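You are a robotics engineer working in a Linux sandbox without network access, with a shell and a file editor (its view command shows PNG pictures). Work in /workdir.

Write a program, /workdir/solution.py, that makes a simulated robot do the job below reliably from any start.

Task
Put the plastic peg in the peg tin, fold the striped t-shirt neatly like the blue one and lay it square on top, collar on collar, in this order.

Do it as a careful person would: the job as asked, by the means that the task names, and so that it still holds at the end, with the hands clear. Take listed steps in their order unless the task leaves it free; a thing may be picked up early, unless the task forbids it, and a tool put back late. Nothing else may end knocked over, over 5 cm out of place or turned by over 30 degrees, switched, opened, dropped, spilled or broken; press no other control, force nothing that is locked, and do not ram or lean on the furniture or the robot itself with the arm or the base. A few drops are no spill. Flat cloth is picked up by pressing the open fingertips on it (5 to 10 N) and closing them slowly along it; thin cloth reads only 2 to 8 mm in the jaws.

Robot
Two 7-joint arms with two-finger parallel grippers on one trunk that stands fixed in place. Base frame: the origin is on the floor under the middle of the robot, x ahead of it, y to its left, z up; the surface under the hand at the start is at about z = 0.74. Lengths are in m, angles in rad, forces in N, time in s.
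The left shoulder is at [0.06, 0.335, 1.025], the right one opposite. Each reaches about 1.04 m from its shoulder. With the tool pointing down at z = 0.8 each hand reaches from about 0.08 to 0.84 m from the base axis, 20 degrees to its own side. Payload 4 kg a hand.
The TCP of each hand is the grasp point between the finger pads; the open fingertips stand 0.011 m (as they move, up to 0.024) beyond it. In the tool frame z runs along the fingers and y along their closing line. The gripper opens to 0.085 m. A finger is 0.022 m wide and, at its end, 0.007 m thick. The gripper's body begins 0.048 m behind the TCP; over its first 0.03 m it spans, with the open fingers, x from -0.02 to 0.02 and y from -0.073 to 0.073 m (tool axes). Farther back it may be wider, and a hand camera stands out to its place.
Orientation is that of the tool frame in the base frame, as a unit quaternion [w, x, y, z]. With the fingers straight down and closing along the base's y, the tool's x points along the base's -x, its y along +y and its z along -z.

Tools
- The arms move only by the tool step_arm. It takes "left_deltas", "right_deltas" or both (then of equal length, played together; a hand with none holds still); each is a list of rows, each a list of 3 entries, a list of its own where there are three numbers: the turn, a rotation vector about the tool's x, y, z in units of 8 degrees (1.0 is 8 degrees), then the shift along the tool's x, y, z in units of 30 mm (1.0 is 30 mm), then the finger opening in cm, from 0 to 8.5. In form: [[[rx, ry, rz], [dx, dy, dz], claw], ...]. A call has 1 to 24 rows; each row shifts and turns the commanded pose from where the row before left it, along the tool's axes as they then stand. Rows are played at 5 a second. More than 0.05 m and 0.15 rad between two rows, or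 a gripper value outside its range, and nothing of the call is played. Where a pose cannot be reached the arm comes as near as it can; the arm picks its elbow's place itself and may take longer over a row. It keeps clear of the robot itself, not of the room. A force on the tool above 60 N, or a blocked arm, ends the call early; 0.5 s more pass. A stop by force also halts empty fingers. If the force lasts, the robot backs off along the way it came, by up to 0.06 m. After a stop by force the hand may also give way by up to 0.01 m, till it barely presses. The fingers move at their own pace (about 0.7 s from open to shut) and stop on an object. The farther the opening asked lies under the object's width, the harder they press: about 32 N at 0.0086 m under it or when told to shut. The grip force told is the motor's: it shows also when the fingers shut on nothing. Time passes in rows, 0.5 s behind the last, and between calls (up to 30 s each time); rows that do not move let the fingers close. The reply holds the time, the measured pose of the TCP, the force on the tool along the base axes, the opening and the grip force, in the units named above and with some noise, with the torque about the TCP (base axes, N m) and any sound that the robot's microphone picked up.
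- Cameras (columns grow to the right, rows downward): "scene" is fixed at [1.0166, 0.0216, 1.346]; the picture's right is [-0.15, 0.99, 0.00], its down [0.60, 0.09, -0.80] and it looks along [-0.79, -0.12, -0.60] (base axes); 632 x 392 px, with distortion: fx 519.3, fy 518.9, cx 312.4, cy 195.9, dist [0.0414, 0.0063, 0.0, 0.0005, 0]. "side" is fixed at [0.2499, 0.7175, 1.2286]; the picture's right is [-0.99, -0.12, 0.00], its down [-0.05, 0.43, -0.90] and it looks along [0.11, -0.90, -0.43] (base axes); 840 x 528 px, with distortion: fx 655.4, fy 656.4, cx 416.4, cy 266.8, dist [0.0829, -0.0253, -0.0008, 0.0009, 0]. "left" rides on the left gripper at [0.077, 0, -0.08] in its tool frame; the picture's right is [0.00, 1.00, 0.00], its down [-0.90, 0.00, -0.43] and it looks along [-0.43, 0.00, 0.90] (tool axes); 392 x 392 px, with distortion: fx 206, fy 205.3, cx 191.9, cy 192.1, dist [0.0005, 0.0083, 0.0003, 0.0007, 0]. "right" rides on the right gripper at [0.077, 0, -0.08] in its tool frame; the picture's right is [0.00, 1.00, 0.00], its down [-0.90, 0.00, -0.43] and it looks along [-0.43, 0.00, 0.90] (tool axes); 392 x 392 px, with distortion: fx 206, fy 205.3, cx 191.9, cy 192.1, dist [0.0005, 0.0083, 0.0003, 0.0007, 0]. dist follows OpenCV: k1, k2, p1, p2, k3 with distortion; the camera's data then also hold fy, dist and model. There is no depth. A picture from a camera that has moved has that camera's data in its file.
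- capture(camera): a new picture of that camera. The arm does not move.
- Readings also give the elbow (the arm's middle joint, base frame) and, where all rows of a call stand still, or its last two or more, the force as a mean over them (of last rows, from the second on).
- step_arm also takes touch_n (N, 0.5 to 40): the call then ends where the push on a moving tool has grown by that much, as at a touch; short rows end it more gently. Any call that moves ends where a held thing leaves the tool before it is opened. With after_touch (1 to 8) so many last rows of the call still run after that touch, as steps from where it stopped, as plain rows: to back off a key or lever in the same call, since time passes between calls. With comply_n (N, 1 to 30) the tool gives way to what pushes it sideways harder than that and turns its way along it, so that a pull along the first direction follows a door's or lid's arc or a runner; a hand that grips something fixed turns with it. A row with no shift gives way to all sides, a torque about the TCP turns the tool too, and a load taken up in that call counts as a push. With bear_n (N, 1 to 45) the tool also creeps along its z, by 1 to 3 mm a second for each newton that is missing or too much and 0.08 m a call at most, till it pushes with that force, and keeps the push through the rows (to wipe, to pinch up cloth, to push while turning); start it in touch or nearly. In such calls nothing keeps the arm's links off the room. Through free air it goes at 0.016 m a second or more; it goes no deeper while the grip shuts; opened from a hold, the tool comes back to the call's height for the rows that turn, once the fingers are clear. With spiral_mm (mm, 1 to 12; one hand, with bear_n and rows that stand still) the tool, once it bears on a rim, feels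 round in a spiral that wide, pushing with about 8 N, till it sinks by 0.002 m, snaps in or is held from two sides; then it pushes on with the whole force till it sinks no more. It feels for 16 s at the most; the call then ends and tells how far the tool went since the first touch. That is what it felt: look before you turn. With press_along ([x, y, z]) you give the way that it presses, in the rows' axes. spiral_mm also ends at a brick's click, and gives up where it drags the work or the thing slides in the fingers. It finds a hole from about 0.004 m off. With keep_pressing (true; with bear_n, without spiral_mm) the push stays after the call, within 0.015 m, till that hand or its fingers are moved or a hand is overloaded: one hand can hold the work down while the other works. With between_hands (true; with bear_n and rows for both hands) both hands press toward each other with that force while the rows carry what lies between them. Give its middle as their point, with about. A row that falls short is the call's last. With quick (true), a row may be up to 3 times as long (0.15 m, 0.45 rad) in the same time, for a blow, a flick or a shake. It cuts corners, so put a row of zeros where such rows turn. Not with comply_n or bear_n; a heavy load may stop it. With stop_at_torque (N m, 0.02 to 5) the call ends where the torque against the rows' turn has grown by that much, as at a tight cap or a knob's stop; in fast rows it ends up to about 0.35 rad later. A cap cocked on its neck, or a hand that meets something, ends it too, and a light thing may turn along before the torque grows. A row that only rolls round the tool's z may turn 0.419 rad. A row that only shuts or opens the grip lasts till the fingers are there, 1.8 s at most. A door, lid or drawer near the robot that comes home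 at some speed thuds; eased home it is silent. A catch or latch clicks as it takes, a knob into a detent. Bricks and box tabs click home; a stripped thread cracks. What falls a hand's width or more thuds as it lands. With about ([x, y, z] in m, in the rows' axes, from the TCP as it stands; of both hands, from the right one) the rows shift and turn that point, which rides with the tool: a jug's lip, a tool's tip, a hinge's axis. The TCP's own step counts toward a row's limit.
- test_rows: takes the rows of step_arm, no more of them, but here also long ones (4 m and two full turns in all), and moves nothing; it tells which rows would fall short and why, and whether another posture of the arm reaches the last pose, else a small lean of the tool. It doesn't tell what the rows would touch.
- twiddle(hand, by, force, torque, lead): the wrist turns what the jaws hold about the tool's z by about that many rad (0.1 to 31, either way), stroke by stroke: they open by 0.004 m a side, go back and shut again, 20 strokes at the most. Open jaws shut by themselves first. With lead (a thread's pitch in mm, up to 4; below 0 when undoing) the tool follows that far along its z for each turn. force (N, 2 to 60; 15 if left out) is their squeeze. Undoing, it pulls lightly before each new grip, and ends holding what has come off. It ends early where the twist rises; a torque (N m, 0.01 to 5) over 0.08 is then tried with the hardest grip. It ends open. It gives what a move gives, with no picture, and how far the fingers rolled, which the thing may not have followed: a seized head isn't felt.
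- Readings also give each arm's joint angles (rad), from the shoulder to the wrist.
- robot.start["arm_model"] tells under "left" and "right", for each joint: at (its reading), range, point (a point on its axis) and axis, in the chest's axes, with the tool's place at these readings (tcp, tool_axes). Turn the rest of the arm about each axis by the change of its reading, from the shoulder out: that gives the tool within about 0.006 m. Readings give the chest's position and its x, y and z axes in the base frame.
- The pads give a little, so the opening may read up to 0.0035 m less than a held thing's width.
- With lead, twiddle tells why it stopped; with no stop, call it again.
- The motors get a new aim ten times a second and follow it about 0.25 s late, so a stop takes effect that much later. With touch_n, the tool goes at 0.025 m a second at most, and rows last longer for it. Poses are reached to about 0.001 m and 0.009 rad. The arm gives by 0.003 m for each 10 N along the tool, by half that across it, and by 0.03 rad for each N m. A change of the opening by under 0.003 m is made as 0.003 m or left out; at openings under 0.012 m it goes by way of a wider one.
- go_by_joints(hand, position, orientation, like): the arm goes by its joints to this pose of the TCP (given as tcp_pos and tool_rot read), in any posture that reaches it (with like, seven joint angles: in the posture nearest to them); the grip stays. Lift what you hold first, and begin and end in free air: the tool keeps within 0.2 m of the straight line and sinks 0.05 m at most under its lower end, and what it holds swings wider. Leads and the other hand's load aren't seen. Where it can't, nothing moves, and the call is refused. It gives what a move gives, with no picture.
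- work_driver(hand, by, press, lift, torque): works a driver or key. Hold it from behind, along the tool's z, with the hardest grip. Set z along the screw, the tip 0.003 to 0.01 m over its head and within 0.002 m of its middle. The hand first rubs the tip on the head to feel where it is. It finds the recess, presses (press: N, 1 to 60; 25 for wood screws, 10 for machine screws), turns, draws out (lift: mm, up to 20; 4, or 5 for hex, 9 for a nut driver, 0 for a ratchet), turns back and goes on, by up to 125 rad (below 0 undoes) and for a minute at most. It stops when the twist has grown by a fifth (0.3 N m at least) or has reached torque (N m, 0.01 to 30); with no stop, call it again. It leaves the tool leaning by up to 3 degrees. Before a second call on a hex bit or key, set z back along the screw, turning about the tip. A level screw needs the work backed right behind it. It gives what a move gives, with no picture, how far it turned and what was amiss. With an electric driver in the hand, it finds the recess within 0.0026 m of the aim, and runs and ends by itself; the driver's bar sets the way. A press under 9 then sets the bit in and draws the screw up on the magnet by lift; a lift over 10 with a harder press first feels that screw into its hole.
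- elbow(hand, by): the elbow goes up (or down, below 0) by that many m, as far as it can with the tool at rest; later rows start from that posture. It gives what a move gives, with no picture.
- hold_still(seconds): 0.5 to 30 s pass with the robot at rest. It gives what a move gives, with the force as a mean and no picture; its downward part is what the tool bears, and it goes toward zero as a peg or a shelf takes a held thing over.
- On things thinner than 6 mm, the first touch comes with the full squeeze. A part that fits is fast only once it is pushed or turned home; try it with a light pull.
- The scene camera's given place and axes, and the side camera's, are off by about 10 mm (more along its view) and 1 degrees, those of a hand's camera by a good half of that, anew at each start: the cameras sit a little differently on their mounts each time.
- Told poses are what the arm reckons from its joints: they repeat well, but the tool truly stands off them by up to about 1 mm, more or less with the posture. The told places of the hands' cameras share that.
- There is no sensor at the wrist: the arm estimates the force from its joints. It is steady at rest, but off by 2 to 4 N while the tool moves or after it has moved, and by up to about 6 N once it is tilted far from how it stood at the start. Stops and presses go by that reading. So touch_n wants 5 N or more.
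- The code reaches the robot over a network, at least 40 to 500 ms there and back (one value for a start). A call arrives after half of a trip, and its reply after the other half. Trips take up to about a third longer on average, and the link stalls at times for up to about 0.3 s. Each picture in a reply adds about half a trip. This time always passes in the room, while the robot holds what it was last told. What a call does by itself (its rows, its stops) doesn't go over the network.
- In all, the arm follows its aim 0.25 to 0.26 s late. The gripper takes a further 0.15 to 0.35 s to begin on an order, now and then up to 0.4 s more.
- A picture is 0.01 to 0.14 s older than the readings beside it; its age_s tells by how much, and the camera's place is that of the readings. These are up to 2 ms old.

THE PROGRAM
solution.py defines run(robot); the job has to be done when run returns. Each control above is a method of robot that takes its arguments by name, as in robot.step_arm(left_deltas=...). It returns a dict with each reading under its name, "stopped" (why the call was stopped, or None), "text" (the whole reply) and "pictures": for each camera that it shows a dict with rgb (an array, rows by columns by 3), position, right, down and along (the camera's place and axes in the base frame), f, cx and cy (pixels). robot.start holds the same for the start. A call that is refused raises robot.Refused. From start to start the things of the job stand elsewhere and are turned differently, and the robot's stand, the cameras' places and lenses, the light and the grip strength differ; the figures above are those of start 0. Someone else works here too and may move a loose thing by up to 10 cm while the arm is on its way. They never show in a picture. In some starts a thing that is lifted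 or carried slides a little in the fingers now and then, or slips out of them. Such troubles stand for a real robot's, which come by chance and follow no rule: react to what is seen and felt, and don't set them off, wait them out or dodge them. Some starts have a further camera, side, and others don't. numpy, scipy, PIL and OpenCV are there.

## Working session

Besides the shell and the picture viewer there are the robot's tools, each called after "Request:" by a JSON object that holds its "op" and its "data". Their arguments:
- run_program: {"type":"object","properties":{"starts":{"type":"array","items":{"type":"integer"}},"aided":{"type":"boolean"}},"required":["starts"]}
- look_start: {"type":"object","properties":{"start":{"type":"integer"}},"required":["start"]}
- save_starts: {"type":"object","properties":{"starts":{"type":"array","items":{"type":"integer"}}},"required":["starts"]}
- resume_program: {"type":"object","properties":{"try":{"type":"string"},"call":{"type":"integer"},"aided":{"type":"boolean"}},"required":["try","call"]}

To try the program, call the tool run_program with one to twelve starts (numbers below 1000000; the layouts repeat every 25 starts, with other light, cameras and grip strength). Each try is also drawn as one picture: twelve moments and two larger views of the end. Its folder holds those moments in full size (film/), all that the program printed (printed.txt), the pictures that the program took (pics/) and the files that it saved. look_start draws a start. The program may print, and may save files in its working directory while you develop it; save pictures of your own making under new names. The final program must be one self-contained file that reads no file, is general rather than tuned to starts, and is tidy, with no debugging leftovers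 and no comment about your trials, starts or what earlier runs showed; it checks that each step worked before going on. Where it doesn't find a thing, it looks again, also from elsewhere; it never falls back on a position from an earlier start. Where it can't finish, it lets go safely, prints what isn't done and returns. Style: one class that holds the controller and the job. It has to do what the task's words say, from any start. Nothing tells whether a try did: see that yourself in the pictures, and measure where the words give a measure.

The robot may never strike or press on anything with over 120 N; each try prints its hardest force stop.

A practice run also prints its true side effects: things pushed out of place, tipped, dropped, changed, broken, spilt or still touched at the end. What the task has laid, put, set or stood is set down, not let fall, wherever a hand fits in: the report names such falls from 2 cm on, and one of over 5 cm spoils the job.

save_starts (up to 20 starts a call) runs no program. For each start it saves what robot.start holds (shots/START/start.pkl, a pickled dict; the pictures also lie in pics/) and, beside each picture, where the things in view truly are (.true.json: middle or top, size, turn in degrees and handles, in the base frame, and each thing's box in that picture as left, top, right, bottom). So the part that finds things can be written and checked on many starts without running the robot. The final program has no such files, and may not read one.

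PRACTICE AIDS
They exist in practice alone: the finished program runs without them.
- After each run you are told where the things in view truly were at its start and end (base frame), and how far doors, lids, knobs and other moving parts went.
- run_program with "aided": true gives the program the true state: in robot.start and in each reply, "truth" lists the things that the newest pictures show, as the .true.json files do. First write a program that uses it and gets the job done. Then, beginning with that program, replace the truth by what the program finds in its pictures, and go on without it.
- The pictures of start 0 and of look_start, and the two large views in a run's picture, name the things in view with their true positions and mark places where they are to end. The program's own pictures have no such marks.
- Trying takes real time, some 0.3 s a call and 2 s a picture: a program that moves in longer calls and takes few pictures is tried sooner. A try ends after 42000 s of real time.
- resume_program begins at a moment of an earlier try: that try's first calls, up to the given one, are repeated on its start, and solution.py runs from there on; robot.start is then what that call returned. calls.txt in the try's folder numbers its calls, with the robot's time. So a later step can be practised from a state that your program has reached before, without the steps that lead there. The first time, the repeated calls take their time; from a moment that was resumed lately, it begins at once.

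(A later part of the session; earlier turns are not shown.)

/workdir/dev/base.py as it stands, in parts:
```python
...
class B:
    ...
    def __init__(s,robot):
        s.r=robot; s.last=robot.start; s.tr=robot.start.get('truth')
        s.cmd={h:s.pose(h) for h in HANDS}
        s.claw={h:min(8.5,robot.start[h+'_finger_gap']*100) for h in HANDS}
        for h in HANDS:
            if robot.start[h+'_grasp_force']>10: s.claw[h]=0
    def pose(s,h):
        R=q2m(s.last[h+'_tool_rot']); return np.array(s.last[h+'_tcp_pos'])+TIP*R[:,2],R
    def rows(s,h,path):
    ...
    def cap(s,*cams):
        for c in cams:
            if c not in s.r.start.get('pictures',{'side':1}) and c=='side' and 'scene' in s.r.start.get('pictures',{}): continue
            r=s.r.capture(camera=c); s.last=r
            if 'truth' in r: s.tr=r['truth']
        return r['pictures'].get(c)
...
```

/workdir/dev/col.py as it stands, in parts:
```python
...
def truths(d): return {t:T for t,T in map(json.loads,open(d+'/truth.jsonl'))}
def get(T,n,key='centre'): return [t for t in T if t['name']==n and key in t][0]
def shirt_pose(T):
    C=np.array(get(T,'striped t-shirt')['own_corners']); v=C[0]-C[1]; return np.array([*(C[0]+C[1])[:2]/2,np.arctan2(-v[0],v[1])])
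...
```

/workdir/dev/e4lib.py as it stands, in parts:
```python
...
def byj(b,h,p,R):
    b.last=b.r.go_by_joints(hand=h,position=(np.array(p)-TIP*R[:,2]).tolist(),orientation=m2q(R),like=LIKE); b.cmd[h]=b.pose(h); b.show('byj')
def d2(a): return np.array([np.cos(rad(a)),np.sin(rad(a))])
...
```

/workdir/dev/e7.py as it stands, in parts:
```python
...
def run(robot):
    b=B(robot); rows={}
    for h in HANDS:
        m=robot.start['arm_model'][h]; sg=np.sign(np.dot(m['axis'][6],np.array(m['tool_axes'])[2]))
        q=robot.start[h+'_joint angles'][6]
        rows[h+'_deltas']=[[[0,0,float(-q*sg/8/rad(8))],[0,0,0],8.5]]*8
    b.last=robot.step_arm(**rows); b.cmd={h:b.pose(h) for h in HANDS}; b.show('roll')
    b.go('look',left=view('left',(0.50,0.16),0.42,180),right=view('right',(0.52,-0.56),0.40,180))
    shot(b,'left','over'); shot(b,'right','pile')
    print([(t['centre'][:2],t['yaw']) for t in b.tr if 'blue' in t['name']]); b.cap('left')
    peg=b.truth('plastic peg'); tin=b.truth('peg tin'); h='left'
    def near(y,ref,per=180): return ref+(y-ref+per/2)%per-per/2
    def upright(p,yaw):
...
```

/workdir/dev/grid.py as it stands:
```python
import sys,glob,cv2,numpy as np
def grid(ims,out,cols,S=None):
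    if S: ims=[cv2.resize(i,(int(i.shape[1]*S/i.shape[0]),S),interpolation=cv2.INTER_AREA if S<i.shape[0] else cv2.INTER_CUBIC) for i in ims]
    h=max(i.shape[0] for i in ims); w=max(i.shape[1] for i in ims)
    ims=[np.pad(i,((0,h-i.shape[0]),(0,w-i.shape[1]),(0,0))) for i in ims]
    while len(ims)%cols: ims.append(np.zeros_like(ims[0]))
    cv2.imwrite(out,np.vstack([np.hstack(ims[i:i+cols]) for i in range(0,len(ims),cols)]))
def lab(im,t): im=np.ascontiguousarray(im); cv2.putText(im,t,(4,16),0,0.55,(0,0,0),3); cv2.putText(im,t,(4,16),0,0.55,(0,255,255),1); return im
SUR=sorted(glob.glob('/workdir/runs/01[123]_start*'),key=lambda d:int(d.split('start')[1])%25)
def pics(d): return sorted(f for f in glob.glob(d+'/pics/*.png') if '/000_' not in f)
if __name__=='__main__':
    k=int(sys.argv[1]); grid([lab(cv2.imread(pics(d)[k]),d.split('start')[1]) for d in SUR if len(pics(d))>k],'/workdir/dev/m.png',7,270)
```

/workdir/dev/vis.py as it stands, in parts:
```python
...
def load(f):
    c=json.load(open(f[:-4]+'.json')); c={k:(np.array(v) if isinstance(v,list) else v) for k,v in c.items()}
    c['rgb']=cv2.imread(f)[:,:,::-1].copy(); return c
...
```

View /workdir/dev/m.png

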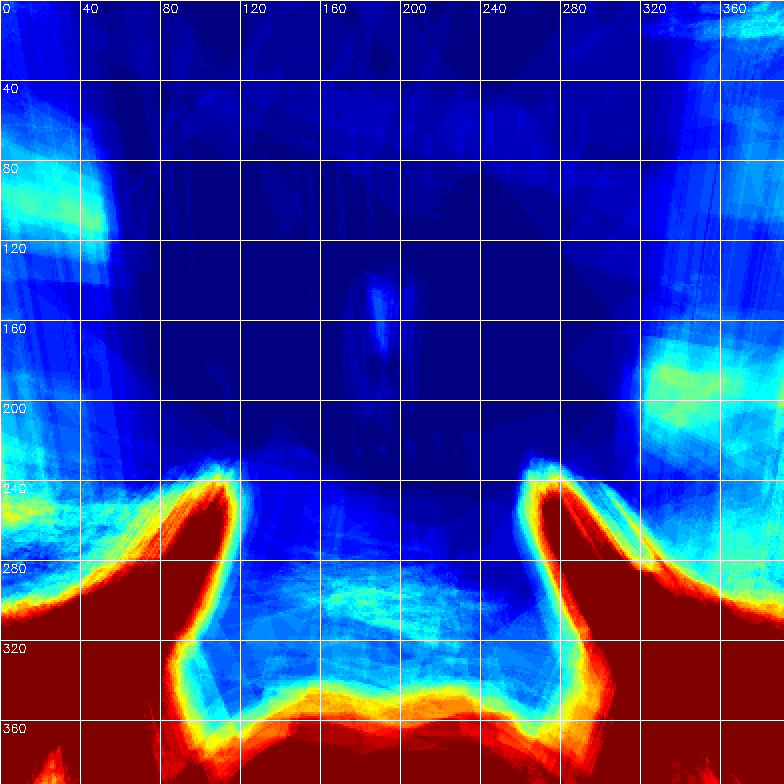

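```bash
cd /workdir/dev; cat ../runs/010_start0/printed.txt ../runs/010_start20/printed.txt ../runs/010_start1/printed.txt | cut -c1-260; cat > job.py <<'E'
"""Puts the peg in its tin, folds the striped t-shirt and lays it on the pile of folded ones.

The shirt stays face up: both hands pinch it on a fold line, lift it and lay it down so that the
flap goes underneath. Only the right hand reaches the pile, so that hand slides the pile up to the
shirt, the last fold is laid straight onto it, and the pile is slid back to its place.

Lengths are in m, angles in degrees, finger openings in cm. A pose on the table is (x, y, yaw); in
it, u runs ahead (towards a collar) and v to the left.
"""
import cv2
import numpy as np
from scipy.optimize import least_squares
from scipy.spatial import cKDTree
from scipy.spatial.transform import Rotation, Slerp

SIDES = {"left": 1, "right": -1}
SHOULDERS = {hand: np.array([0.06, 0.335 * side, 1.025]) for hand, side in SIDES.items()}
DOWN = np.diag([-1.0, 1.0, -1.0])
TIP = 0.024                          # from the TCP to the shut fingertips
WRIST = 0.3335                       # from the wrist's centre to the shut fingertips
NEAREST, FARTHEST = 0.27, 0.715      # the wrist's range from the shoulder
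CAMERA = np.array([0.077, 0, -0.104])  # from the shut fingertips, in the tool's axes
OPEN = 8.5
TABLE = 0.74

# Left half of the shirt's outline, from hem to neck. The origin is the middle of the cross fold.
BODY = np.array([(-0.215, 0.162), (0.044, 0.162), (0.028, 0.200), (0.115, 0.254), (0.183, 0.135)])
COLLAR = np.array([(0.213, 0.064), (0.226, 0.053), (0.214, 0.030), (0.211, 0.0)])
HEM = BODY[0, 0]
HALF_WIDTH = 0.0945                  # of a folded shirt
MIDDLE = 0.112                       # u of a folded shirt's middle
PILE_HEIGHT = 0.042
PEG = (0.08, 0.018, 0.016)
TIN = (0.13, 0.11, 0.04)


class Job:
    """The controller of the two arms, their eyes, and the job that they do."""

    def __init__(self, robot):
        self.robot = robot
        self.reply = robot.start
        self.claw = dict.fromkeys(SIDES, OPEN)
        self.mount = {hand: np.zeros(6) for hand in SIDES}

    # ---- geometry ----

    @staticmethod
    def heading(yaw):
        return np.array([np.cos(np.radians(yaw)), np.sin(np.radians(yaw))])

    @staticmethod
    def nearest_angle(angle, reference, period=360):
        return reference + (angle - reference + period / 2) % period - period / 2

    def place(self, pose, points):
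        """Where points (u, v) of a pose lie on the table."""
        c, s = self.heading(pose[2])
        return np.asarray(points) @ [[c, s], [-s, c]] + pose[:2]

    def local(self, pose, points):
        """Points of the table as (u, v) of a pose."""
        c, s = self.heading(pose[2])
        return (np.asarray(points) - pose[:2]) @ [[c, -s], [s, c]]

    @staticmethod
    def rectangle(size):
        return np.array([(-1, 1), (1, 1), (1, -1), (-1, -1)]) * size[:2] / 2

    @staticmethod
    def shirt_outline(left=None, right=None, bottom=HEM, collar=0.0):
        """Clockwise outline; a folded side is given by its distances at the bottom and the shoulder."""
        halves = []
        for side, fold in ((1, left), (-1, right)):
            flank = BODY
            if fold is not None:
                shoulder = np.interp(fold[1] - side * collar, [COLLAR[0, 1], BODY[-1, 1]],
                                     [COLLAR[0, 0], BODY[-1, 0]])
                flank = [(bottom, fold[0]), (shoulder, fold[1])]
            halves.append(np.vstack([flank, COLLAR + (0, side * collar)]) * (1, side))
        return np.vstack([halves[0], halves[1][-2::-1]])

    # ---- arms ----

    @staticmethod
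    def tool_axes(yaw, lean):
        """Fingers down and turned by yaw, then the tips swung out by the level vector lean."""
        swing = Rotation.from_rotvec(np.radians([lean[1], -lean[0], 0]))
        return (swing * Rotation.from_euler("z", yaw, degrees=True)).as_matrix() @ DOWN

    @staticmethod
    def aim(point, height, yaw, lean=(0, 0), claw=OPEN):
        """A waypoint of the shut fingertips, this high over the table."""
        return np.array([point[0], point[1], TABLE + height, yaw, lean[0], lean[1], claw], float)

    @staticmethod
    def shifted(waypoint, by=(0, 0), up=0.0, claw=None):
        moved = waypoint + [by[0], by[1], up, 0, 0, 0, 0]
        if claw is not None:
            moved[6] = claw
        return moved

    @staticmethod
    def bearing(hand, point):
        x, y = np.asarray(point)[:2] - SHOULDERS[hand][:2]
        return np.degrees(np.arctan2(y, x))

    @staticmethod
    def fingertips(claw):
        """How far the fingertips stand beyond the TCP at an opening."""
        return TIP - 0.013 * (claw / OPEN) ** 2.5

    def dip(self, yaw, lean, claw):
        """How far the fingers' lowest corner lies under a waypoint."""
        corners = [(x, side * (claw / 200 + 0.007), self.fingertips(claw) - TIP)
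                   for x in (-0.011, 0.011) for side in (-1, 1)]
        return -np.min(corners @ self.tool_axes(yaw, lean)[2])

    def pose(self, hand):
        axes = Rotation.from_quat(np.roll(self.reply[hand + "_tool_rot"], -1)).as_matrix()
        return self.reply[hand + "_tcp_pos"] + TIP * axes[:, 2], axes

    def here(self, hand):
        tip, axes = self.pose(hand)
        lean = axes[:2, 2] / max(np.linalg.norm(axes[:2, 2]), 1e-9)
        lean *= np.degrees(np.arccos(np.clip(-axes[2, 2], -1, 1)))
        turn = self.tool_axes(0, lean).T @ axes
        yaw = np.degrees(np.arctan2(turn[0, 1], turn[0, 0]))
        yaw = self.nearest_angle(yaw, 180 + self.bearing(hand, tip))
        return self.aim(tip, tip[2] - TABLE, yaw, lean, self.claw[hand])

    def gap(self, hand):
        return self.reply[hand + "_finger_gap"]

    def reachable_lean(self, hand, waypoint, along=None):
        """The waypoint's lean, changed along a heading by the least that brings the wrist in range."""
        along = self.bearing(hand, waypoint) if along is None else along
        extra = np.arange(-45, 70, 0.1)
        leans = waypoint[4:6] + extra[:, None] * self.heading(along)
        size = np.radians(np.linalg.norm(leans, axis=1, keepdims=True))
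        fingers = np.hstack([np.radians(leans) * np.sinc(size / np.pi), -np.cos(size)])
        span = np.linalg.norm(waypoint[:3] - WRIST * fingers - SHOULDERS[hand], axis=1)
        miss = np.maximum(0, np.maximum(NEAREST - span, span - FARTHEST))
        return leans[np.argmin(np.abs(extra) + 1e6 * miss)]

    def trace(self, routes, pace):
        """Row by row (tip, axes, claw) of each hand; the hands pass their waypoints together."""
        parts = 6
        tips, turns, claws, costs = {}, {}, {}, []
        for hand, route in routes.items():
            route = [self.here(hand), *route]
            dense = [a + (b - a) * k / parts for a, b in zip(route, route[1:]) for k in range(1, parts + 1)]
            tip, axes = self.pose(hand)
            tips[hand] = np.array([tip] + [w[:3] for w in dense])
            turns[hand] = Rotation.from_matrix(
                [axes] + [self.tool_axes(w[3], self.reachable_lean(hand, w)) for w in dense])
            claws[hand] = np.repeat([w[6] for w in route[1:]], parts)
            costs.append(np.linalg.norm(np.diff(tips[hand], axis=0), axis=1) / pace)
            costs.append((turns[hand][:-1].inv() * turns[hand][1:]).magnitude() / 0.14)
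        clock = np.r_[0, np.cumsum(np.maximum(np.max(costs, axis=0), 1 / parts))]
        times = np.linspace(0, clock[-1], int(np.ceil(clock[-1] - 1e-6)) + 1)[1:]
        return {hand: list(zip(np.column_stack([np.interp(times, clock, x) for x in tips[hand].T]),
                               Slerp(clock, turns[hand])(times).as_matrix(),
                               claws[hand][np.searchsorted(clock, times - 1e-6) - 1]))
                for hand in routes}

    def rows(self, hand, path):
        tip, axes = self.pose(hand)
        rows = []
        for next_tip, next_axes, claw in path:
            turn = Rotation.from_matrix(axes.T @ next_axes).as_rotvec() / np.radians(8)
            shift = axes.T @ (next_tip - tip - TIP * (next_axes - axes)[:, 2]) / 0.03
            rows.append([turn.round(4).tolist(), shift.round(4).tolist(), float(claw)])
            tip, axes = next_tip, next_axes
        return rows

    def move(self, routes, pace=0.044, **options):
        """Takes the hands along their waypoints. Tells whether a touch (touch_n) ended the move."""
        paths = self.trace(routes, pace)
        count = len(next(iter(paths.values())))
        for call in np.array_split(np.arange(count), -(-count // 24)):
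            parts = {hand: path[call[0]:call[-1] + 1] for hand, path in paths.items()}
            deltas = {hand + "_deltas": self.rows(hand, part) for hand, part in parts.items()}
            self.reply = self.robot.step_arm(**deltas, **options)
            self.claw.update({hand: part[-1][2] for hand, part in parts.items()})
            if self.reply["stopped"]:
                if "touch_n" in options:
                    return True
                raise RuntimeError(f"a move was stopped: {self.reply['stopped']}")
            for hand, part in parts.items():
                if "bear_n" not in options and np.linalg.norm(self.pose(hand)[0] - part[-1][0]) > 0.015:
                    raise RuntimeError(f"the {hand} arm fell short")
        return False

    def set_claw(self, hand, claw):
        self.move({hand: [self.shifted(self.here(hand), claw=claw)] * 2})

    def unwind_wrists(self):
        """Rolls both tools to the middle of the last joint's range."""
        deltas = {}
        for hand in SIDES:
            model = self.robot.start["arm_model"][hand]
            sense = np.sign(np.dot(model["axis"][6], model["tool_axes"][2]))
            roll = -sense * np.degrees(self.reply[hand + "_joint angles"][6]) / 8
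            deltas[hand + "_deltas"] = [[[0, 0, float(roll / 8)], [0, 0, 0], OPEN]] * 8
        self.reply = self.robot.step_arm(**deltas)

    def parked(self, hand):
        return self.aim((0.50, 0.32) if hand == "left" else (0.50, -0.42), 0.24, 180, (20, 0))

    def rise(self, hand):
        """A waypoint straight above the hand, clear of what lies on the table."""
        now = self.here(hand)
        return self.shifted(now, up=max(0, TABLE + 0.12 - now[2]))

    def viewpoint(self, hand, target, distance, yaw=180):
        """A waypoint from which the hand's camera sees the target, from as straight above as it can."""
        slant = 14
        sight = np.array([-np.sin(np.radians(slant)), 0, np.cos(np.radians(slant))])
        for extra in range(60):
            lean = slant * self.heading(yaw - 180) + extra * self.heading(self.bearing(hand, target))
            axes = self.tool_axes(yaw, lean)
            tip = [target[0], target[1], TABLE] - axes @ (distance * sight + CAMERA)
            if np.linalg.norm(tip - WRIST * axes[:, 2] - SHOULDERS[hand]) < FARTHEST - 0.025:
                break
        return self.aim(tip, tip[2] - TABLE, yaw, lean)

    def look(self, hand, target, distance, yaw=180):
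        """Looks at a place with one hand's camera while the other hand keeps out of the way."""
        self.move({h: [self.rise(h), self.viewpoint(h, target, distance, yaw) if h == hand else self.parked(h)]
                   for h in SIDES})
        return self.see(hand)

    # ---- eyes ----

    def see(self, hand):
        """A picture of the hand's camera, undistorted, enlarged and sorted by colour."""
        self.reply = self.robot.capture(camera=hand)
        picture = self.reply["pictures"][hand]
        lens = np.array([[picture["f"], 0, picture["cx"]],
                         [0, picture.get("fy", picture["f"]), picture["cy"]], [0, 0, 1]])
        view = {"hand": hand, "lens": np.diag([2, 2, 1]) @ lens, "eye": np.array(picture["position"]),
                "axes": np.column_stack([picture["right"], picture["down"], picture["along"]])}
        rgb = cv2.GaussianBlur(np.asarray(picture["rgb"], np.float32), (0, 0), 0.7)
        maps = cv2.initUndistortRectifyMap(lens, np.array(picture.get("dist", np.zeros(5)), float), None,
                                           view["lens"], (2 * rgb.shape[1], 2 * rgb.shape[0]), cv2.CV_32FC1)
        rgb = cv2.remap(rgb, *maps, cv2.INTER_LINEAR, borderMode=cv2.BORDER_REPLICATE)
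        view["masks"] = self.sort_colours(rgb, self.clear_of_gripper(view, rgb.shape[:2]))
        return view

    def clear_of_gripper(self, view, shape):
        tip, axes = self.pose(view["hand"])
        half, end = self.gap(view["hand"]) / 2, self.fingertips(100 * self.gap(view["hand"]))
        finger = np.array([(0.012, half, end), (0.012, half + 0.01, end), (-0.012, half, end),
                           (0.022, half + 0.035, -0.033), (-0.03, 0.09, -0.048), (-0.03, half, -0.048)])
        palm = np.array([(x, y, -0.048) for x in (0.022, -0.04) for y in (-0.08, 0.08)])
        hidden = np.zeros(shape, np.uint8)
        for part in (finger, finger * (1, -1, 1), palm):
            rays = (tip + (part - (0, 0, TIP)) @ axes.T - view["eye"]) @ view["axes"] @ view["lens"].T
            cv2.fillConvexPoly(hidden, cv2.convexHull((rays[:, :2] / rays[:, 2:]).astype(np.int32)), 1)
        return cv2.dilate(hidden, np.ones((41, 41), np.uint8)) == 0

    @staticmethod
    def sort_colours(rgb, clear):
        """Masks by hue relative to the table's wood, which takes out the light and the camera's cast."""
        light = np.log(rgb + 6)
        tones = np.dstack([light[..., 0] - light[..., 1], light[..., 2] - light[..., 1], light[..., 1]])
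        brown = clear & (tones[..., 0] > 0.08) & (tones[..., 0] < 0.5) & (tones[..., 1] < -0.22)
        if brown.any():
            tones -= np.median(tones[brown], axis=0)
        red, blue, bright = np.moveaxis(tones, 2, 0)
        masks = {"wood": (np.abs(red) < 0.13) & (np.abs(blue) < 0.16) & (bright > -1.2),
                 "cloth": (red < -0.11) & (red > -0.42) & (blue > 0.16) & (bright > -0.9),
                 "blue": (red < -0.27) & (blue > 0.38) & (bright > -1.6),
                 "red": red > 0.27,
                 "green": (red < -0.33) & (blue < 0.2)}
        kernel = cv2.getStructuringElement(cv2.MORPH_ELLIPSE, (7, 7))
        for name, mask in masks.items():
            mask = cv2.morphologyEx((mask & clear).astype(np.uint8), cv2.MORPH_CLOSE, kernel)
            masks[name] = cv2.morphologyEx(mask, cv2.MORPH_OPEN, kernel)
        deep_blue = cv2.blur(((red < -0.42) & (blue > 0.6)).astype(np.float32), (25, 25)) > 0.7
        masks["blue"] &= cv2.dilate(deep_blue.astype(np.uint8), np.ones((31, 31), np.uint8))
        masks["cloth"] = cv2.morphologyEx(masks["cloth"] & ~masks["blue"], cv2.MORPH_OPEN, kernel)
        return masks

    def homography(self, view, height, mount=None):
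        """From (x, y) at a height over the table to pixels; mount corrects the camera's seat."""
        mount = self.mount[view["hand"]] if mount is None else mount
        eye = view["eye"] + view["axes"] @ mount[:3]
        axes = view["axes"] @ Rotation.from_rotvec(mount[3:]).as_matrix()
        return view["lens"] @ axes.T @ np.column_stack([(1, 0, 0), (0, 1, 0), (0, 0, TABLE + height) - eye])

    @staticmethod
    def border(view, colour):
        """Pixel pairs, on the edge and just outside it, where the colour meets another known one."""
        mask = view["masks"][colour]
        others = np.any([m for name, m in view["masks"].items() if name != colour], axis=0) & (mask == 0)
        contours = cv2.findContours(mask, cv2.RETR_EXTERNAL, cv2.CHAIN_APPROX_NONE)[0]
        edge = np.vstack([np.zeros((0, 2), int)] + [c[::3, 0] for c in contours if len(c) > 40])
        slope = np.dstack(np.gradient(cv2.GaussianBlur(mask.astype(np.float32), (0, 0), 3))[::-1])
        slope = slope[edge[:, 1], edge[:, 0]]
        outside = edge - 7 * slope / (np.linalg.norm(slope, axis=1, keepdims=True) + 1e-9)
        columns, rows = np.clip(outside.round().astype(int), 0, np.array(mask.shape[::-1]) - 1).T
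        return np.stack([edge, outside], axis=1)[others[rows, columns]]

    def misfit(self, pairs, homography, pose, outline):
        """The edge points in the pose, and how far each lies outside the outline's side that faces its way."""
        rays = np.dstack([pairs, np.ones(pairs.shape[:2])]) @ np.linalg.inv(homography).T
        points, outside = np.moveaxis(self.local(pose, rays[..., :2] / rays[..., 2:]), 1, 0)
        facing = (outside - points) / (np.linalg.norm(outside - points, axis=1, keepdims=True) + 1e-9)
        sides = np.roll(outline, -1, axis=0) - outline
        lengths = np.linalg.norm(sides, axis=1) + 1e-9
        normals = sides[:, ::-1] * (-1, 1) / lengths[:, None]
        offsets = points[:, None] - outline
        offsets -= np.clip(np.sum(offsets * sides, axis=2) / lengths ** 2, 0, 1)[..., None] * sides
        distances = np.linalg.norm(offsets, axis=2)
        best = np.arange(len(points)), np.argmin(distances + (facing @ normals.T < 0.3), axis=1)
        return points, distances[best] * np.sign(np.sum(offsets * normals, axis=2)[best])

    def search(self, view, colour, outline, height, yaws, around, radius):
        """The rough pose at which the outline holds the most of the colour and has the least around it."""
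        cell = 0.004
        extent = int(np.linalg.norm(outline, axis=1).max() / cell) + 7
        half = int(radius / cell) + extent
        grid = np.array([[cell, 0, around[0] - half * cell], [0, cell, around[1] - half * cell], [0, 0, 1]])
        own, wood = (cv2.warpPerspective(view["masks"][name].astype(np.float32),
                                         self.homography(view, height) @ grid, (2 * half + 1,) * 2,
                                         flags=cv2.INTER_LINEAR | cv2.WARP_INVERSE_MAP)
                     for name in (colour, "wood"))
        best = (-np.inf, None)
        for yaw in yaws:
            inside = np.zeros((2 * extent + 1,) * 2, np.float32)
            cv2.fillPoly(inside, [(self.place([0, 0, yaw], outline) / cell + extent).round().astype(np.int32)], 1)
            ring = cv2.dilate(inside, np.ones((9, 9), np.uint8)) - inside
            score = cv2.matchTemplate(own, inside - ring, cv2.TM_CCORR)
            score -= cv2.matchTemplate(wood, inside, cv2.TM_CCORR)
            _, top, _, corner = cv2.minMaxLoc(score)
            if top > best[0]:
                best = (top, np.r_[(grid @ [corner[0] + extent, corner[1] + extent, 1])[:2], yaw])
        return best[1]

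    def find(self, view, colour, shape, height, yaws, around, radius, sizes=()):
        """Fits the outline shape(*sizes) to a thing of that colour; None where there is no such thing.

        Gives its pose, its sizes, the share of the outline that was seen, and how far the colour
        sticks out of it.
        """
        pairs, homography = self.border(view, colour), self.homography(view, height)
        if len(pairs) < 10:
            return None
        fit = np.r_[self.search(view, colour, shape(*sizes), height, yaws, around, radius), sizes]
        near = pairs[np.abs(self.misfit(pairs, homography, fit[:3], shape(*sizes))[1]) < 0.035]
        if len(near) < 10:
            return None

        def residuals(x):
            return np.r_[self.misfit(near, homography, x[:3], shape(*x[3:]))[1], 0.1 * (x[3:] - sizes)]

        for scale in (0.008, 0.002):
            fit = least_squares(residuals, fit, loss="cauchy", f_scale=scale, max_nfev=25,
                                x_scale=[1, 1, 300] + [1] * len(sizes)).x
        outline = shape(*fit[3:])
        points, outside = self.misfit(pairs, homography, fit[:3], outline)
        samples = np.vstack([np.linspace(a, b, int(np.linalg.norm(b - a) / 0.003) + 1)
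                             for a, b in zip(outline, np.roll(outline, -1, axis=0))])
        seen = np.mean(cKDTree(points).query(samples)[0] < 0.007)
        if seen < 0.45:
            return None
        beside = (np.abs(outside) < 0.12) & (points[:, 0] > outline[:, 0].min() + 0.02)
        return {"pose": fit[:3], "sizes": fit[3:], "seen": seen, "edge": near,
                "ragged": np.sort(np.r_[np.zeros(5), outside[beside]])[-5]}

    def find_peg(self, view, around, radius):
        return self.find(view, "green", lambda: self.rectangle(PEG), PEG[2] / 2, range(0, 180, 10), around, radius)

    def find_tin(self, view, around, radius):
        return self.find(view, "red", lambda: self.rectangle(TIN), TIN[2], range(-90, 90, 6), around, radius)

    def find_pile(self, view, around, radius):
        side = (HALF_WIDTH, HALF_WIDTH)
        return self.find(view, "blue", lambda: self.shirt_outline(side, side, -0.003), PILE_HEIGHT - 0.006,
                         range(-48, 49, 6), around, radius)

    def find_spread(self, view, around, radius):
        return self.find(view, "cloth", self.shirt_outline, 0.003, range(-40, 41, 4), around, radius)

    def find_tucked(self, view, around, radius):
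        """The shirt with its left side folded; sizes: that fold's distance at hem and shoulder."""
        return self.find(view, "cloth", lambda low, high: self.shirt_outline((low, high)), 0.005,
                         range(-24, 25, 3), around, radius, (HALF_WIDTH, HALF_WIDTH))

    def find_folded(self, view, around, radius, bottom, height):
        """The shirt with both sides folded; sizes: half widths below and above, bottom's u, collar's v."""
        def shape(low, high, end, collar):
            return self.shirt_outline((low, high), (low, high), end, collar)

        return self.find(view, "cloth", shape, height, range(-42, 43, 3), around, radius,
                         (HALF_WIDTH, HALF_WIDTH, bottom, 0.0))

    def calibrate(self, sightings):
        """Finds how the right camera sits from views of the spread shirt; gives the shirt's pose."""
        outline = self.shirt_outline()

        def residuals(x):
            edges = [self.misfit(shirt["edge"], self.homography(view, 0.003, x[3:]), x[:3], outline)[1]
                     for view, shirt in sightings]
            return np.concatenate([0.003 * np.tanh(np.concatenate(edges) / 0.003), x[3:6], 0.5 * x[6:]])

        start = np.r_[np.mean([shirt["pose"] for _, shirt in sightings], axis=0), np.zeros(6)]
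        fit = least_squares(residuals, start, x_scale=[1, 1, 300, 1, 1, 1, 2, 2, 2], max_nfev=30).x
        self.mount["right"] = fit[3:]
        return fit[:3]
E
cat > off.py <<'E'
# offline access to saved pictures through the program's own eyes
import importlib,sys,json,time,numpy as np,cv2
from col import *
import job
from scipy.spatial.transform import Rotation as Rot
AX=np.array([[0,1,0],[-0.9,0,-0.43],[-0.43,0,0.9]]).T
class Fake:
    def __init__(s): s.start={}
    def capture(s,camera): return s.next
def see(J,f,gap=0.085,d=None):
    c=load(f); h='left' if 'left' in f else 'right'
    # tool pose from the start's own camera seat
    import os,re
    d=os.path.dirname(os.path.dirname(f)); n=int(os.path.basename(f)[:3])
    tcp,q=poses(d,n,h)
    J.robot.next={'pictures':{h:c},h+'_tcp_pos':tcp,h+'_tool_rot':q,h+'_finger_gap':gap}
    v=J.see(h); v['rgb']=c['rgb']; return v
def poses(d,n,h):
    import re,os
    if os.path.exists(d+'/poses.json'):
        r=json.load(open(d+'/poses.json'))[str(n)]; return r[h+'_tcp_pos'],r[h+'_tool_rot']
    c=load(glob.glob(f'{d}/pics/{n:03d}_{h}.png')[0]); A=np.column_stack([c['right'],c['down'],c['along']])
    txt=open(d+'/text.txt').read()
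    P=[np.array(eval(x)) for x in re.findall(h+r'_tcp_pos: (\[.*?\])',txt)]; Q=[eval(x) for x in re.findall(h+r'_tool_rot: (\[.*?\])',txt)]
    def err(p,q):
        R=Rot.from_quat(np.roll(q,-1)).as_matrix(); return np.linalg.norm(p+R@[0.077,0,-0.08]-c['position'])+0.1*np.linalg.norm(R@AX-A)
    i=int(np.argmin([err(p,q) for p,q in zip(P,Q)])); return P[i].tolist(),Q[i]
COL={'wood':(60,110,150),'cloth':(255,255,255),'blue':(255,60,0),'red':(0,0,255),'green':(0,220,0)}
def draw(J,v,items=(),masks=False):
    im=cv2.resize(v['rgb'][:,:,::-1],None,fx=2,fy=2,interpolation=cv2.INTER_CUBIC)
    if masks:
        im=im//4
        for k,m in v['masks'].items(): im[m>0]=COL[k]
    for r,o,z in items:
        if r is None: continue
        p=np.c_[J.place(r['pose'],o),np.ones(len(o))]@J.homography(v,z).T
        cv2.polylines(im,[(p[:,:2]/p[:,2:]*8).astype(np.int32)],True,(255,0,255),1,cv2.LINE_AA,3)
    return im
E
python3 - <<'E'
from off import *
J=job.Job(Fake()); ims=[]
for d in [SUR[i] for i in(0,2,5)]:
    P=pics(d)
    for k in(0,1,3,4,7,9):
        t=time.time(); v=see(J,P[k],0.015 if k==4 else 0.085); ims.append(draw(J,v,masks=True))
print(time.time()-t); grid(ims,'m.png',6,310)
E
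```

```text
[([0.444, -0.603, 0.771], -91.0), ([0.442, -0.602, 0.75], -94.0)]
[-0.5, 3.2, 4.8] [([0.435, -0.676, 0.75], -94.0), ([0.436, -0.678, 0.771], -92.0)]
[-0.2, -0.4, -0.6] [([0.444, -0.558, 0.771], -92.0), ([0.442, -0.56, 0.75], -93.0)]
[([0.444, -0.558, 0.771], -92.0), ([0.442, -0.56, 0.75], -93.0)]
[([0.438, -0.651, 0.771], -79.0), ([0.437, -0.642, 0.75], -81.0)]
[0.0, 3.1, 3.4] [([0.446, -0.71, 0.75], -83.0), ([0.446, -0.719, 0.771], -81.0)]
[0.5, -0.9, 0.7] [([0.427, -0.564, 0.771], -81.0), ([0.426, -0.558, 0.75], -82.0)]
[([0.427, -0.564, 0.771], -81.0), ([0.426, -0.558, 0.75], -82.0)]
[([0.43, -0.62, 0.771], -115.0), ([0.428, -0.611, 0.75], -118.0)]
[1.3, 1.1, 4.5] [([0.394, -0.672, 0.75], -121.0), ([0.395, -0.68, 0.771], -118.0)]
[0.7, -1.5, 0.7] [([0.438, -0.609, 0.771], -119.0), ([0.433, -0.603, 0.75], -120.0)]
[([0.438, -0.609, 0.771], -119.0), ([0.433, -0.603, 0.75], -120.0)]
0.09732937812805176
```

View /workdir/dev/m.png

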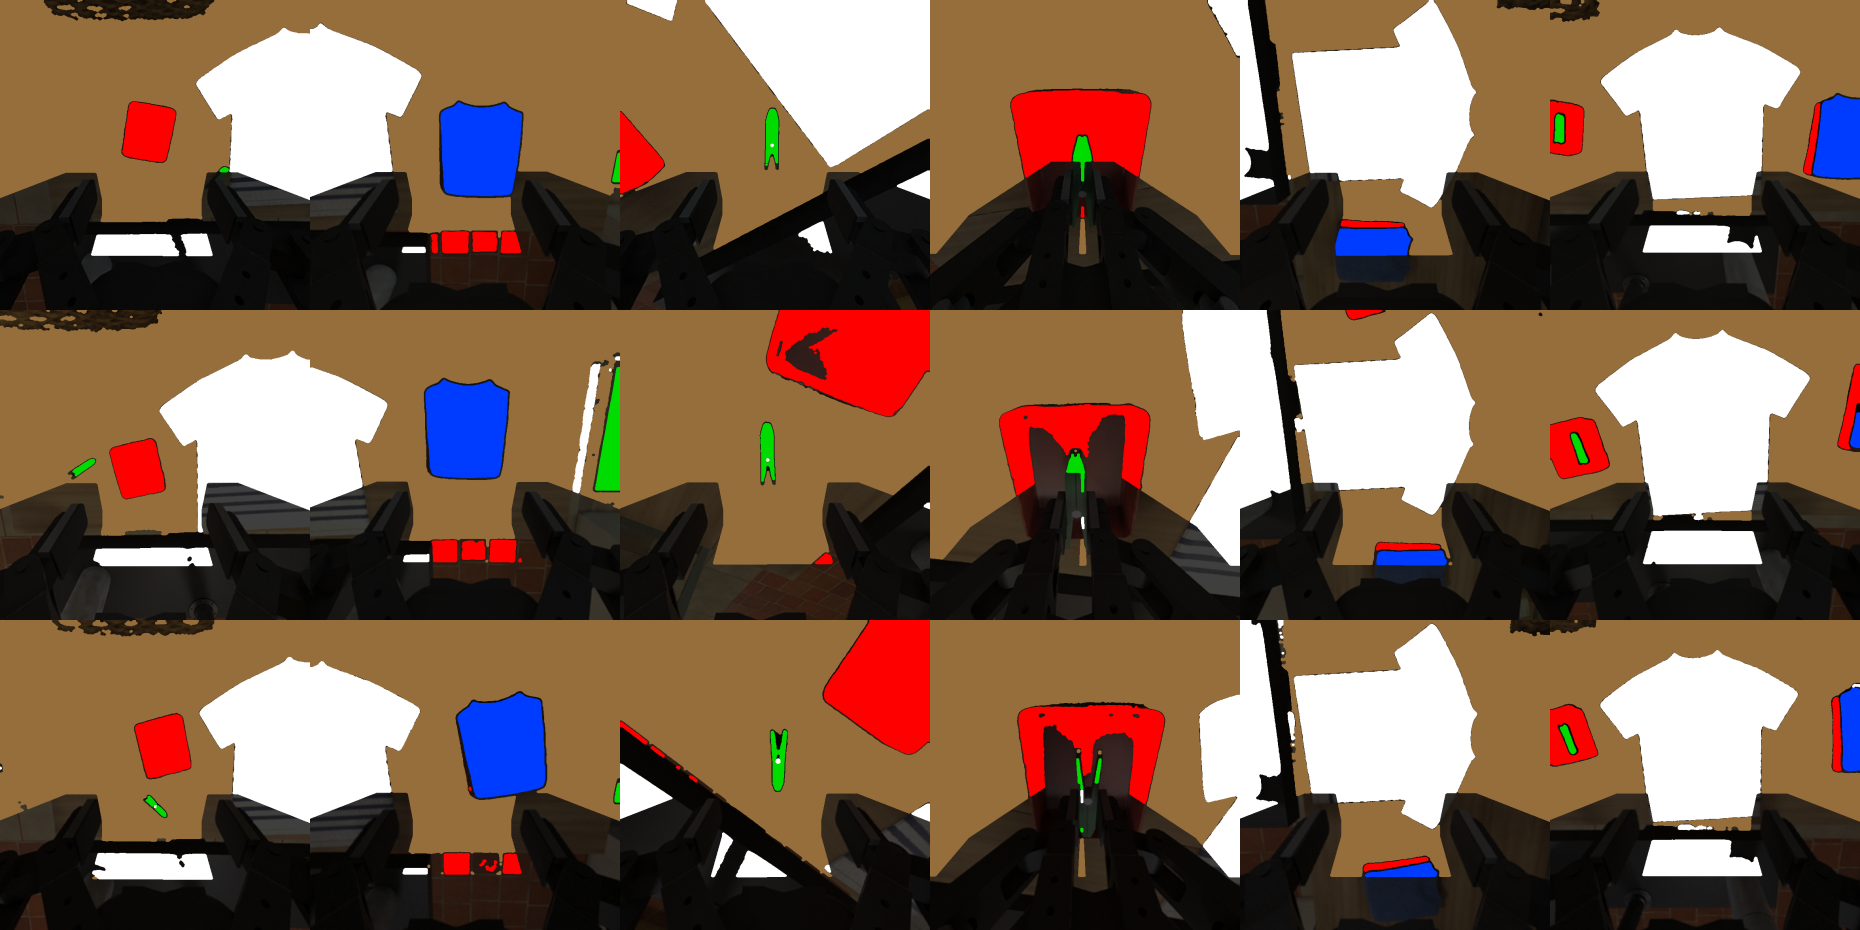

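```bash
cd /workdir/dev; cat > ev1.py <<'E'
from off import *
np.set_printoptions(suppress=True,linewidth=200)
def err(r,t,per=360,mid=0):
    if r is None: return np.full(4,np.nan)
    p=J.place(r['pose'],(mid,0)); return np.r_[(p-t[:2])*1e3,(r['pose'][2]-t[2]+per/2)%per-per/2,r['seen']*100]
def tp(T,n,add=0): b=get(T,n); return np.r_[b['centre'][:2],b['yaw']+add]
E={}; pts=[]; bl=[]
for d in SUR:
    J=job.Job(Fake()); P=pics(d); T=truths(d); e={}; t0=time.time()
    v=see(J,P[0]); e['peg0']=err(J.find_peg(v,(.45,.15),.3),tp(T['over'],'plastic peg'),180); e['tin0']=err(J.find_tin(v,(.5,.15),.25),tp(T['over'],'peg tin',90),180)
    t=tp(T['peg'],'plastic peg'); v=see(J,P[3]); e['peg1']=err(J.find_peg(v,t[:2],.12),t,180)
    t=tp(T['tin'],'peg tin',90); v=see(J,P[4],0.015); e['tin1']=err(J.find_tin(v,t[:2],.12),t,180)
    t=tp(T['in'],'peg tin',90); v=see(J,P[5]); e['tin2']=err(J.find_tin(v,t[:2],.12),t,180); e['peg2']=err(J.find_peg(v,t[:2],.12),tp(T['in'],'plastic peg'),180)
    sp=shirt_pose(T['s180']); t=np.r_[place(sp,(.219,0)),np.degrees(sp[2])]; S=[]
    for k in(6,7,8,9):
        v=see(J,P[k]); r=J.find_spread(v,(.55,-.16),.2); e[f's{k}']=err(r,t); S.append((v,r))
    pose=J.calibrate(S[1:]); e['cal']=err({'pose':pose,'seen':max(r['ragged'] for _,r in S)*10},t)
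    pts.append(np.vstack([J.misfit(J.border(v,'cloth'),J.homography(v,.003),pose,J.shirt_outline())[0] for v,r in S[1:]]))
    v=see(J,P[1]); r=J.find_pile(v,(.42,-.56),.25); t=tp(T['pile'],'folded blue t-shirt',90); e['pile']=err(r,t,mid=.112)
    bl.append(J.misfit(J.border(v,'blue'),J.homography(v,.036),np.r_[place([*t[:2],np.radians(t[2])],(-.112,0)),t[2]],J.shirt_outline())[0])
    for k,x in e.items(): E.setdefault(k,[]).append(x)
    print(d[-2:],round(time.time()-t0,1),(J.mount['right']*[1e3,1e3,1e3,57,57,57]).round(1),[k for k,x in e.items() if not np.abs(x[:3]).max()<14],flush=True)
for k,x in E.items():
    x=np.array(x); print(k,'mean',np.nanmean(x,0).round(1),'sd',np.nanstd(x,0).round(1),'max',np.nanmax(np.abs(x),0).round(1),'minseen',np.nanmin(x[:,3]).round())
im=np.zeros((1000,1900,3),np.uint8)
def px(p,c): return np.c_[c-p[:,1]*2000,520-p[:,0]*2000].round().astype(np.int32)
for Q,c,o in((pts,550,J.shirt_outline()),(bl,1500,J.shirt_outline((.0945,)*2,(.0945,)*2,-.003))):
    q=px(np.vstack(Q),c); q=q[(q>=0).all(1)&(q[:,0]<1900)&(q[:,1]<1000)]; im[q[:,1],q[:,0]]=255
    cv2.polylines(im,[px(o,c)],True,(0,0,255),1)
cv2.imwrite('m.png',im)
E
python3 ev1.py
```

```text
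Traceback (most recent call last):
  File "/workdir/dev/ev1.py", line 17, in <module>
    pose=J.calibrate(S[1:]); e['cal']=err({'pose':pose,'seen':max(r['ragged'] for _,r in S)*10},t)
  File "/workdir/dev/job.py", line 409, in calibrate
    start = np.r_[np.mean([shirt["pose"] for _, shirt in sightings], axis=0), np.zeros(6)]
                           ~~~~~^^^^^^^^
TypeError: 'NoneType' object is not subscriptable
```

View /workdir/dev/m.png

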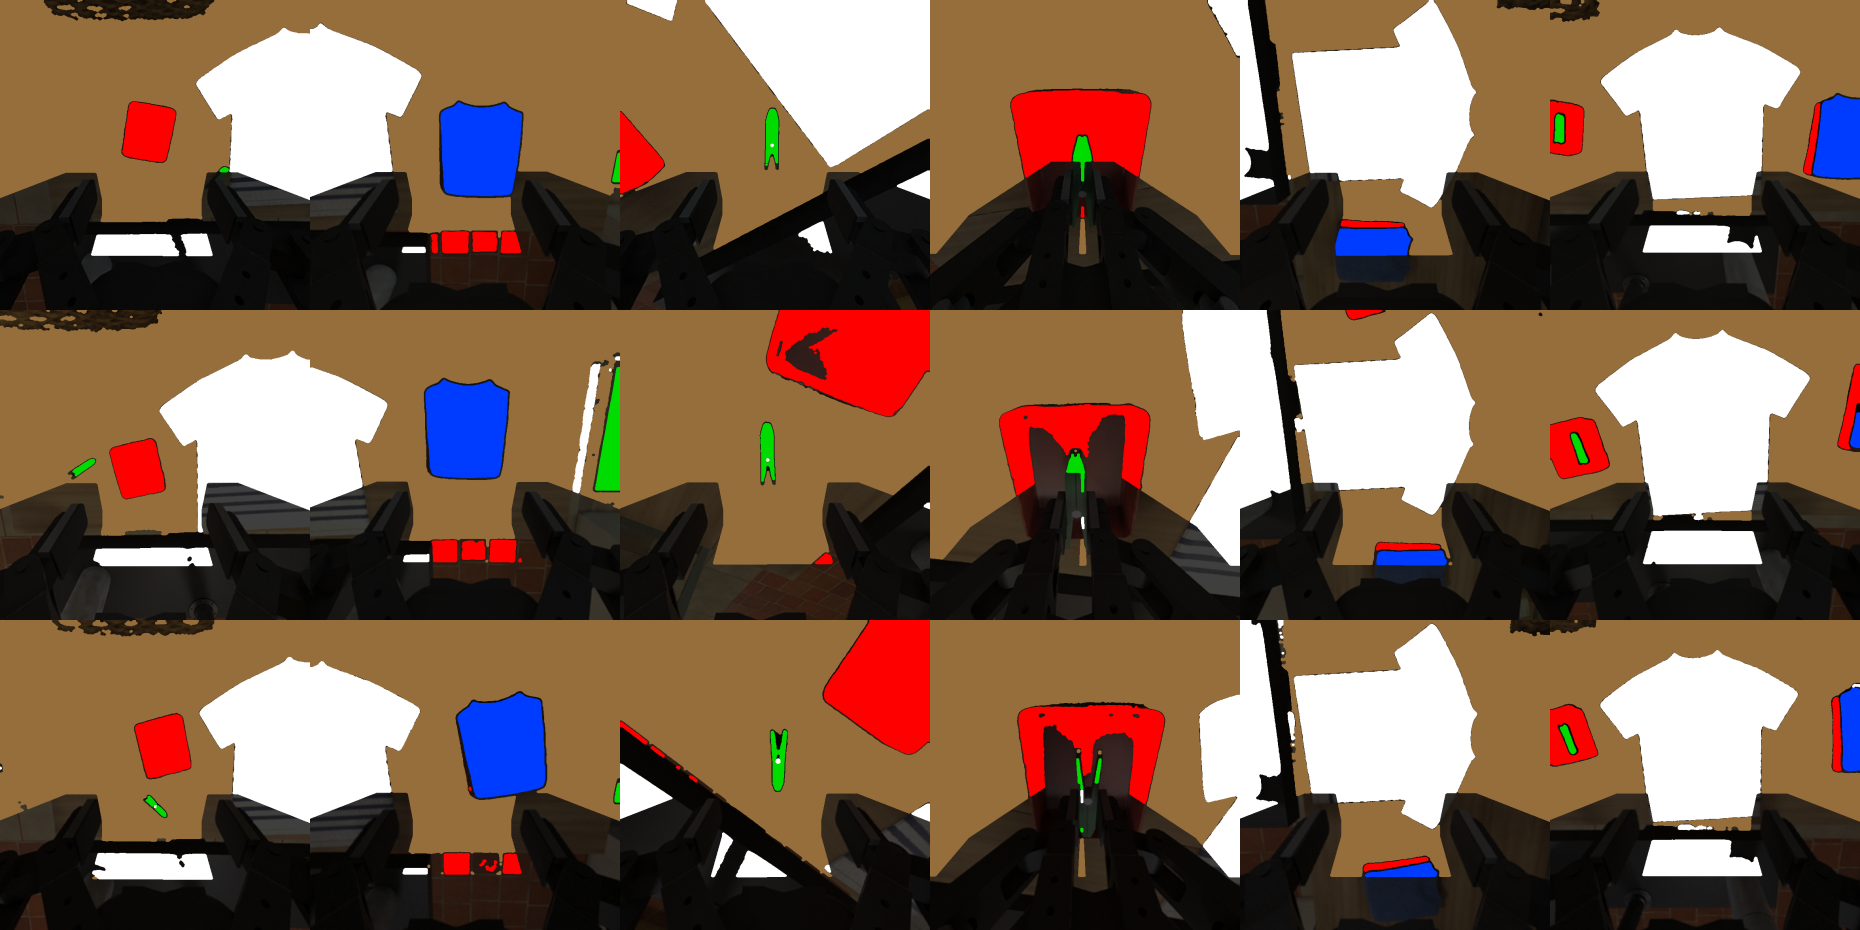

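```bash
cd /workdir/dev; python3 - <<'E'
from off import *
J=job.Job(Fake()); d=SUR[0]; P=pics(d); ims=[]
for k in(6,7,8,9):
    v=see(J,P[k]); o=J.shirt_outline(); p=J.search(v,'cloth',o,.003,range(-40,41,4),(.55,-.16),.2); r=J.find_spread(v,(.55,-.16),.2)
    pairs=J.border(v,'cloth'); pts,out=J.misfit(pairs,J.homography(v,.003),p,o)
    print(p,len(pairs),np.percentile(np.abs(out),[10,50,90]),r and (r['pose'],r['seen']))
    im=draw(J,v,[({'pose':p},o,.003),(r,o,.003)])
    for a,b in pairs: cv2.circle(im,(int(a[0]),int(a[1])),1,(0,255,0),-1)
    ims.append(im)
grid(ims,'m.png',4,470)
E
```

```text
[ 0.486 -0.212  0.   ] 422 [0.00183697 0.00688799 0.01648002] (array([ 0.48914805, -0.20998328,  2.14705901]), np.float64(0.49913344887348354))
[ 0.482 -0.212  0.   ] 478 [0.00179847 0.007212   0.01301976] None
[ 0.482 -0.22   4.   ] 526 [0.00177097 0.00741505 0.01332295] None
[ 0.486 -0.212  0.   ] 453 [0.00173904 0.007804   0.01597077] (array([ 0.48951888, -0.22028611,  2.94750968]), np.float64(0.45753899480069327))
```

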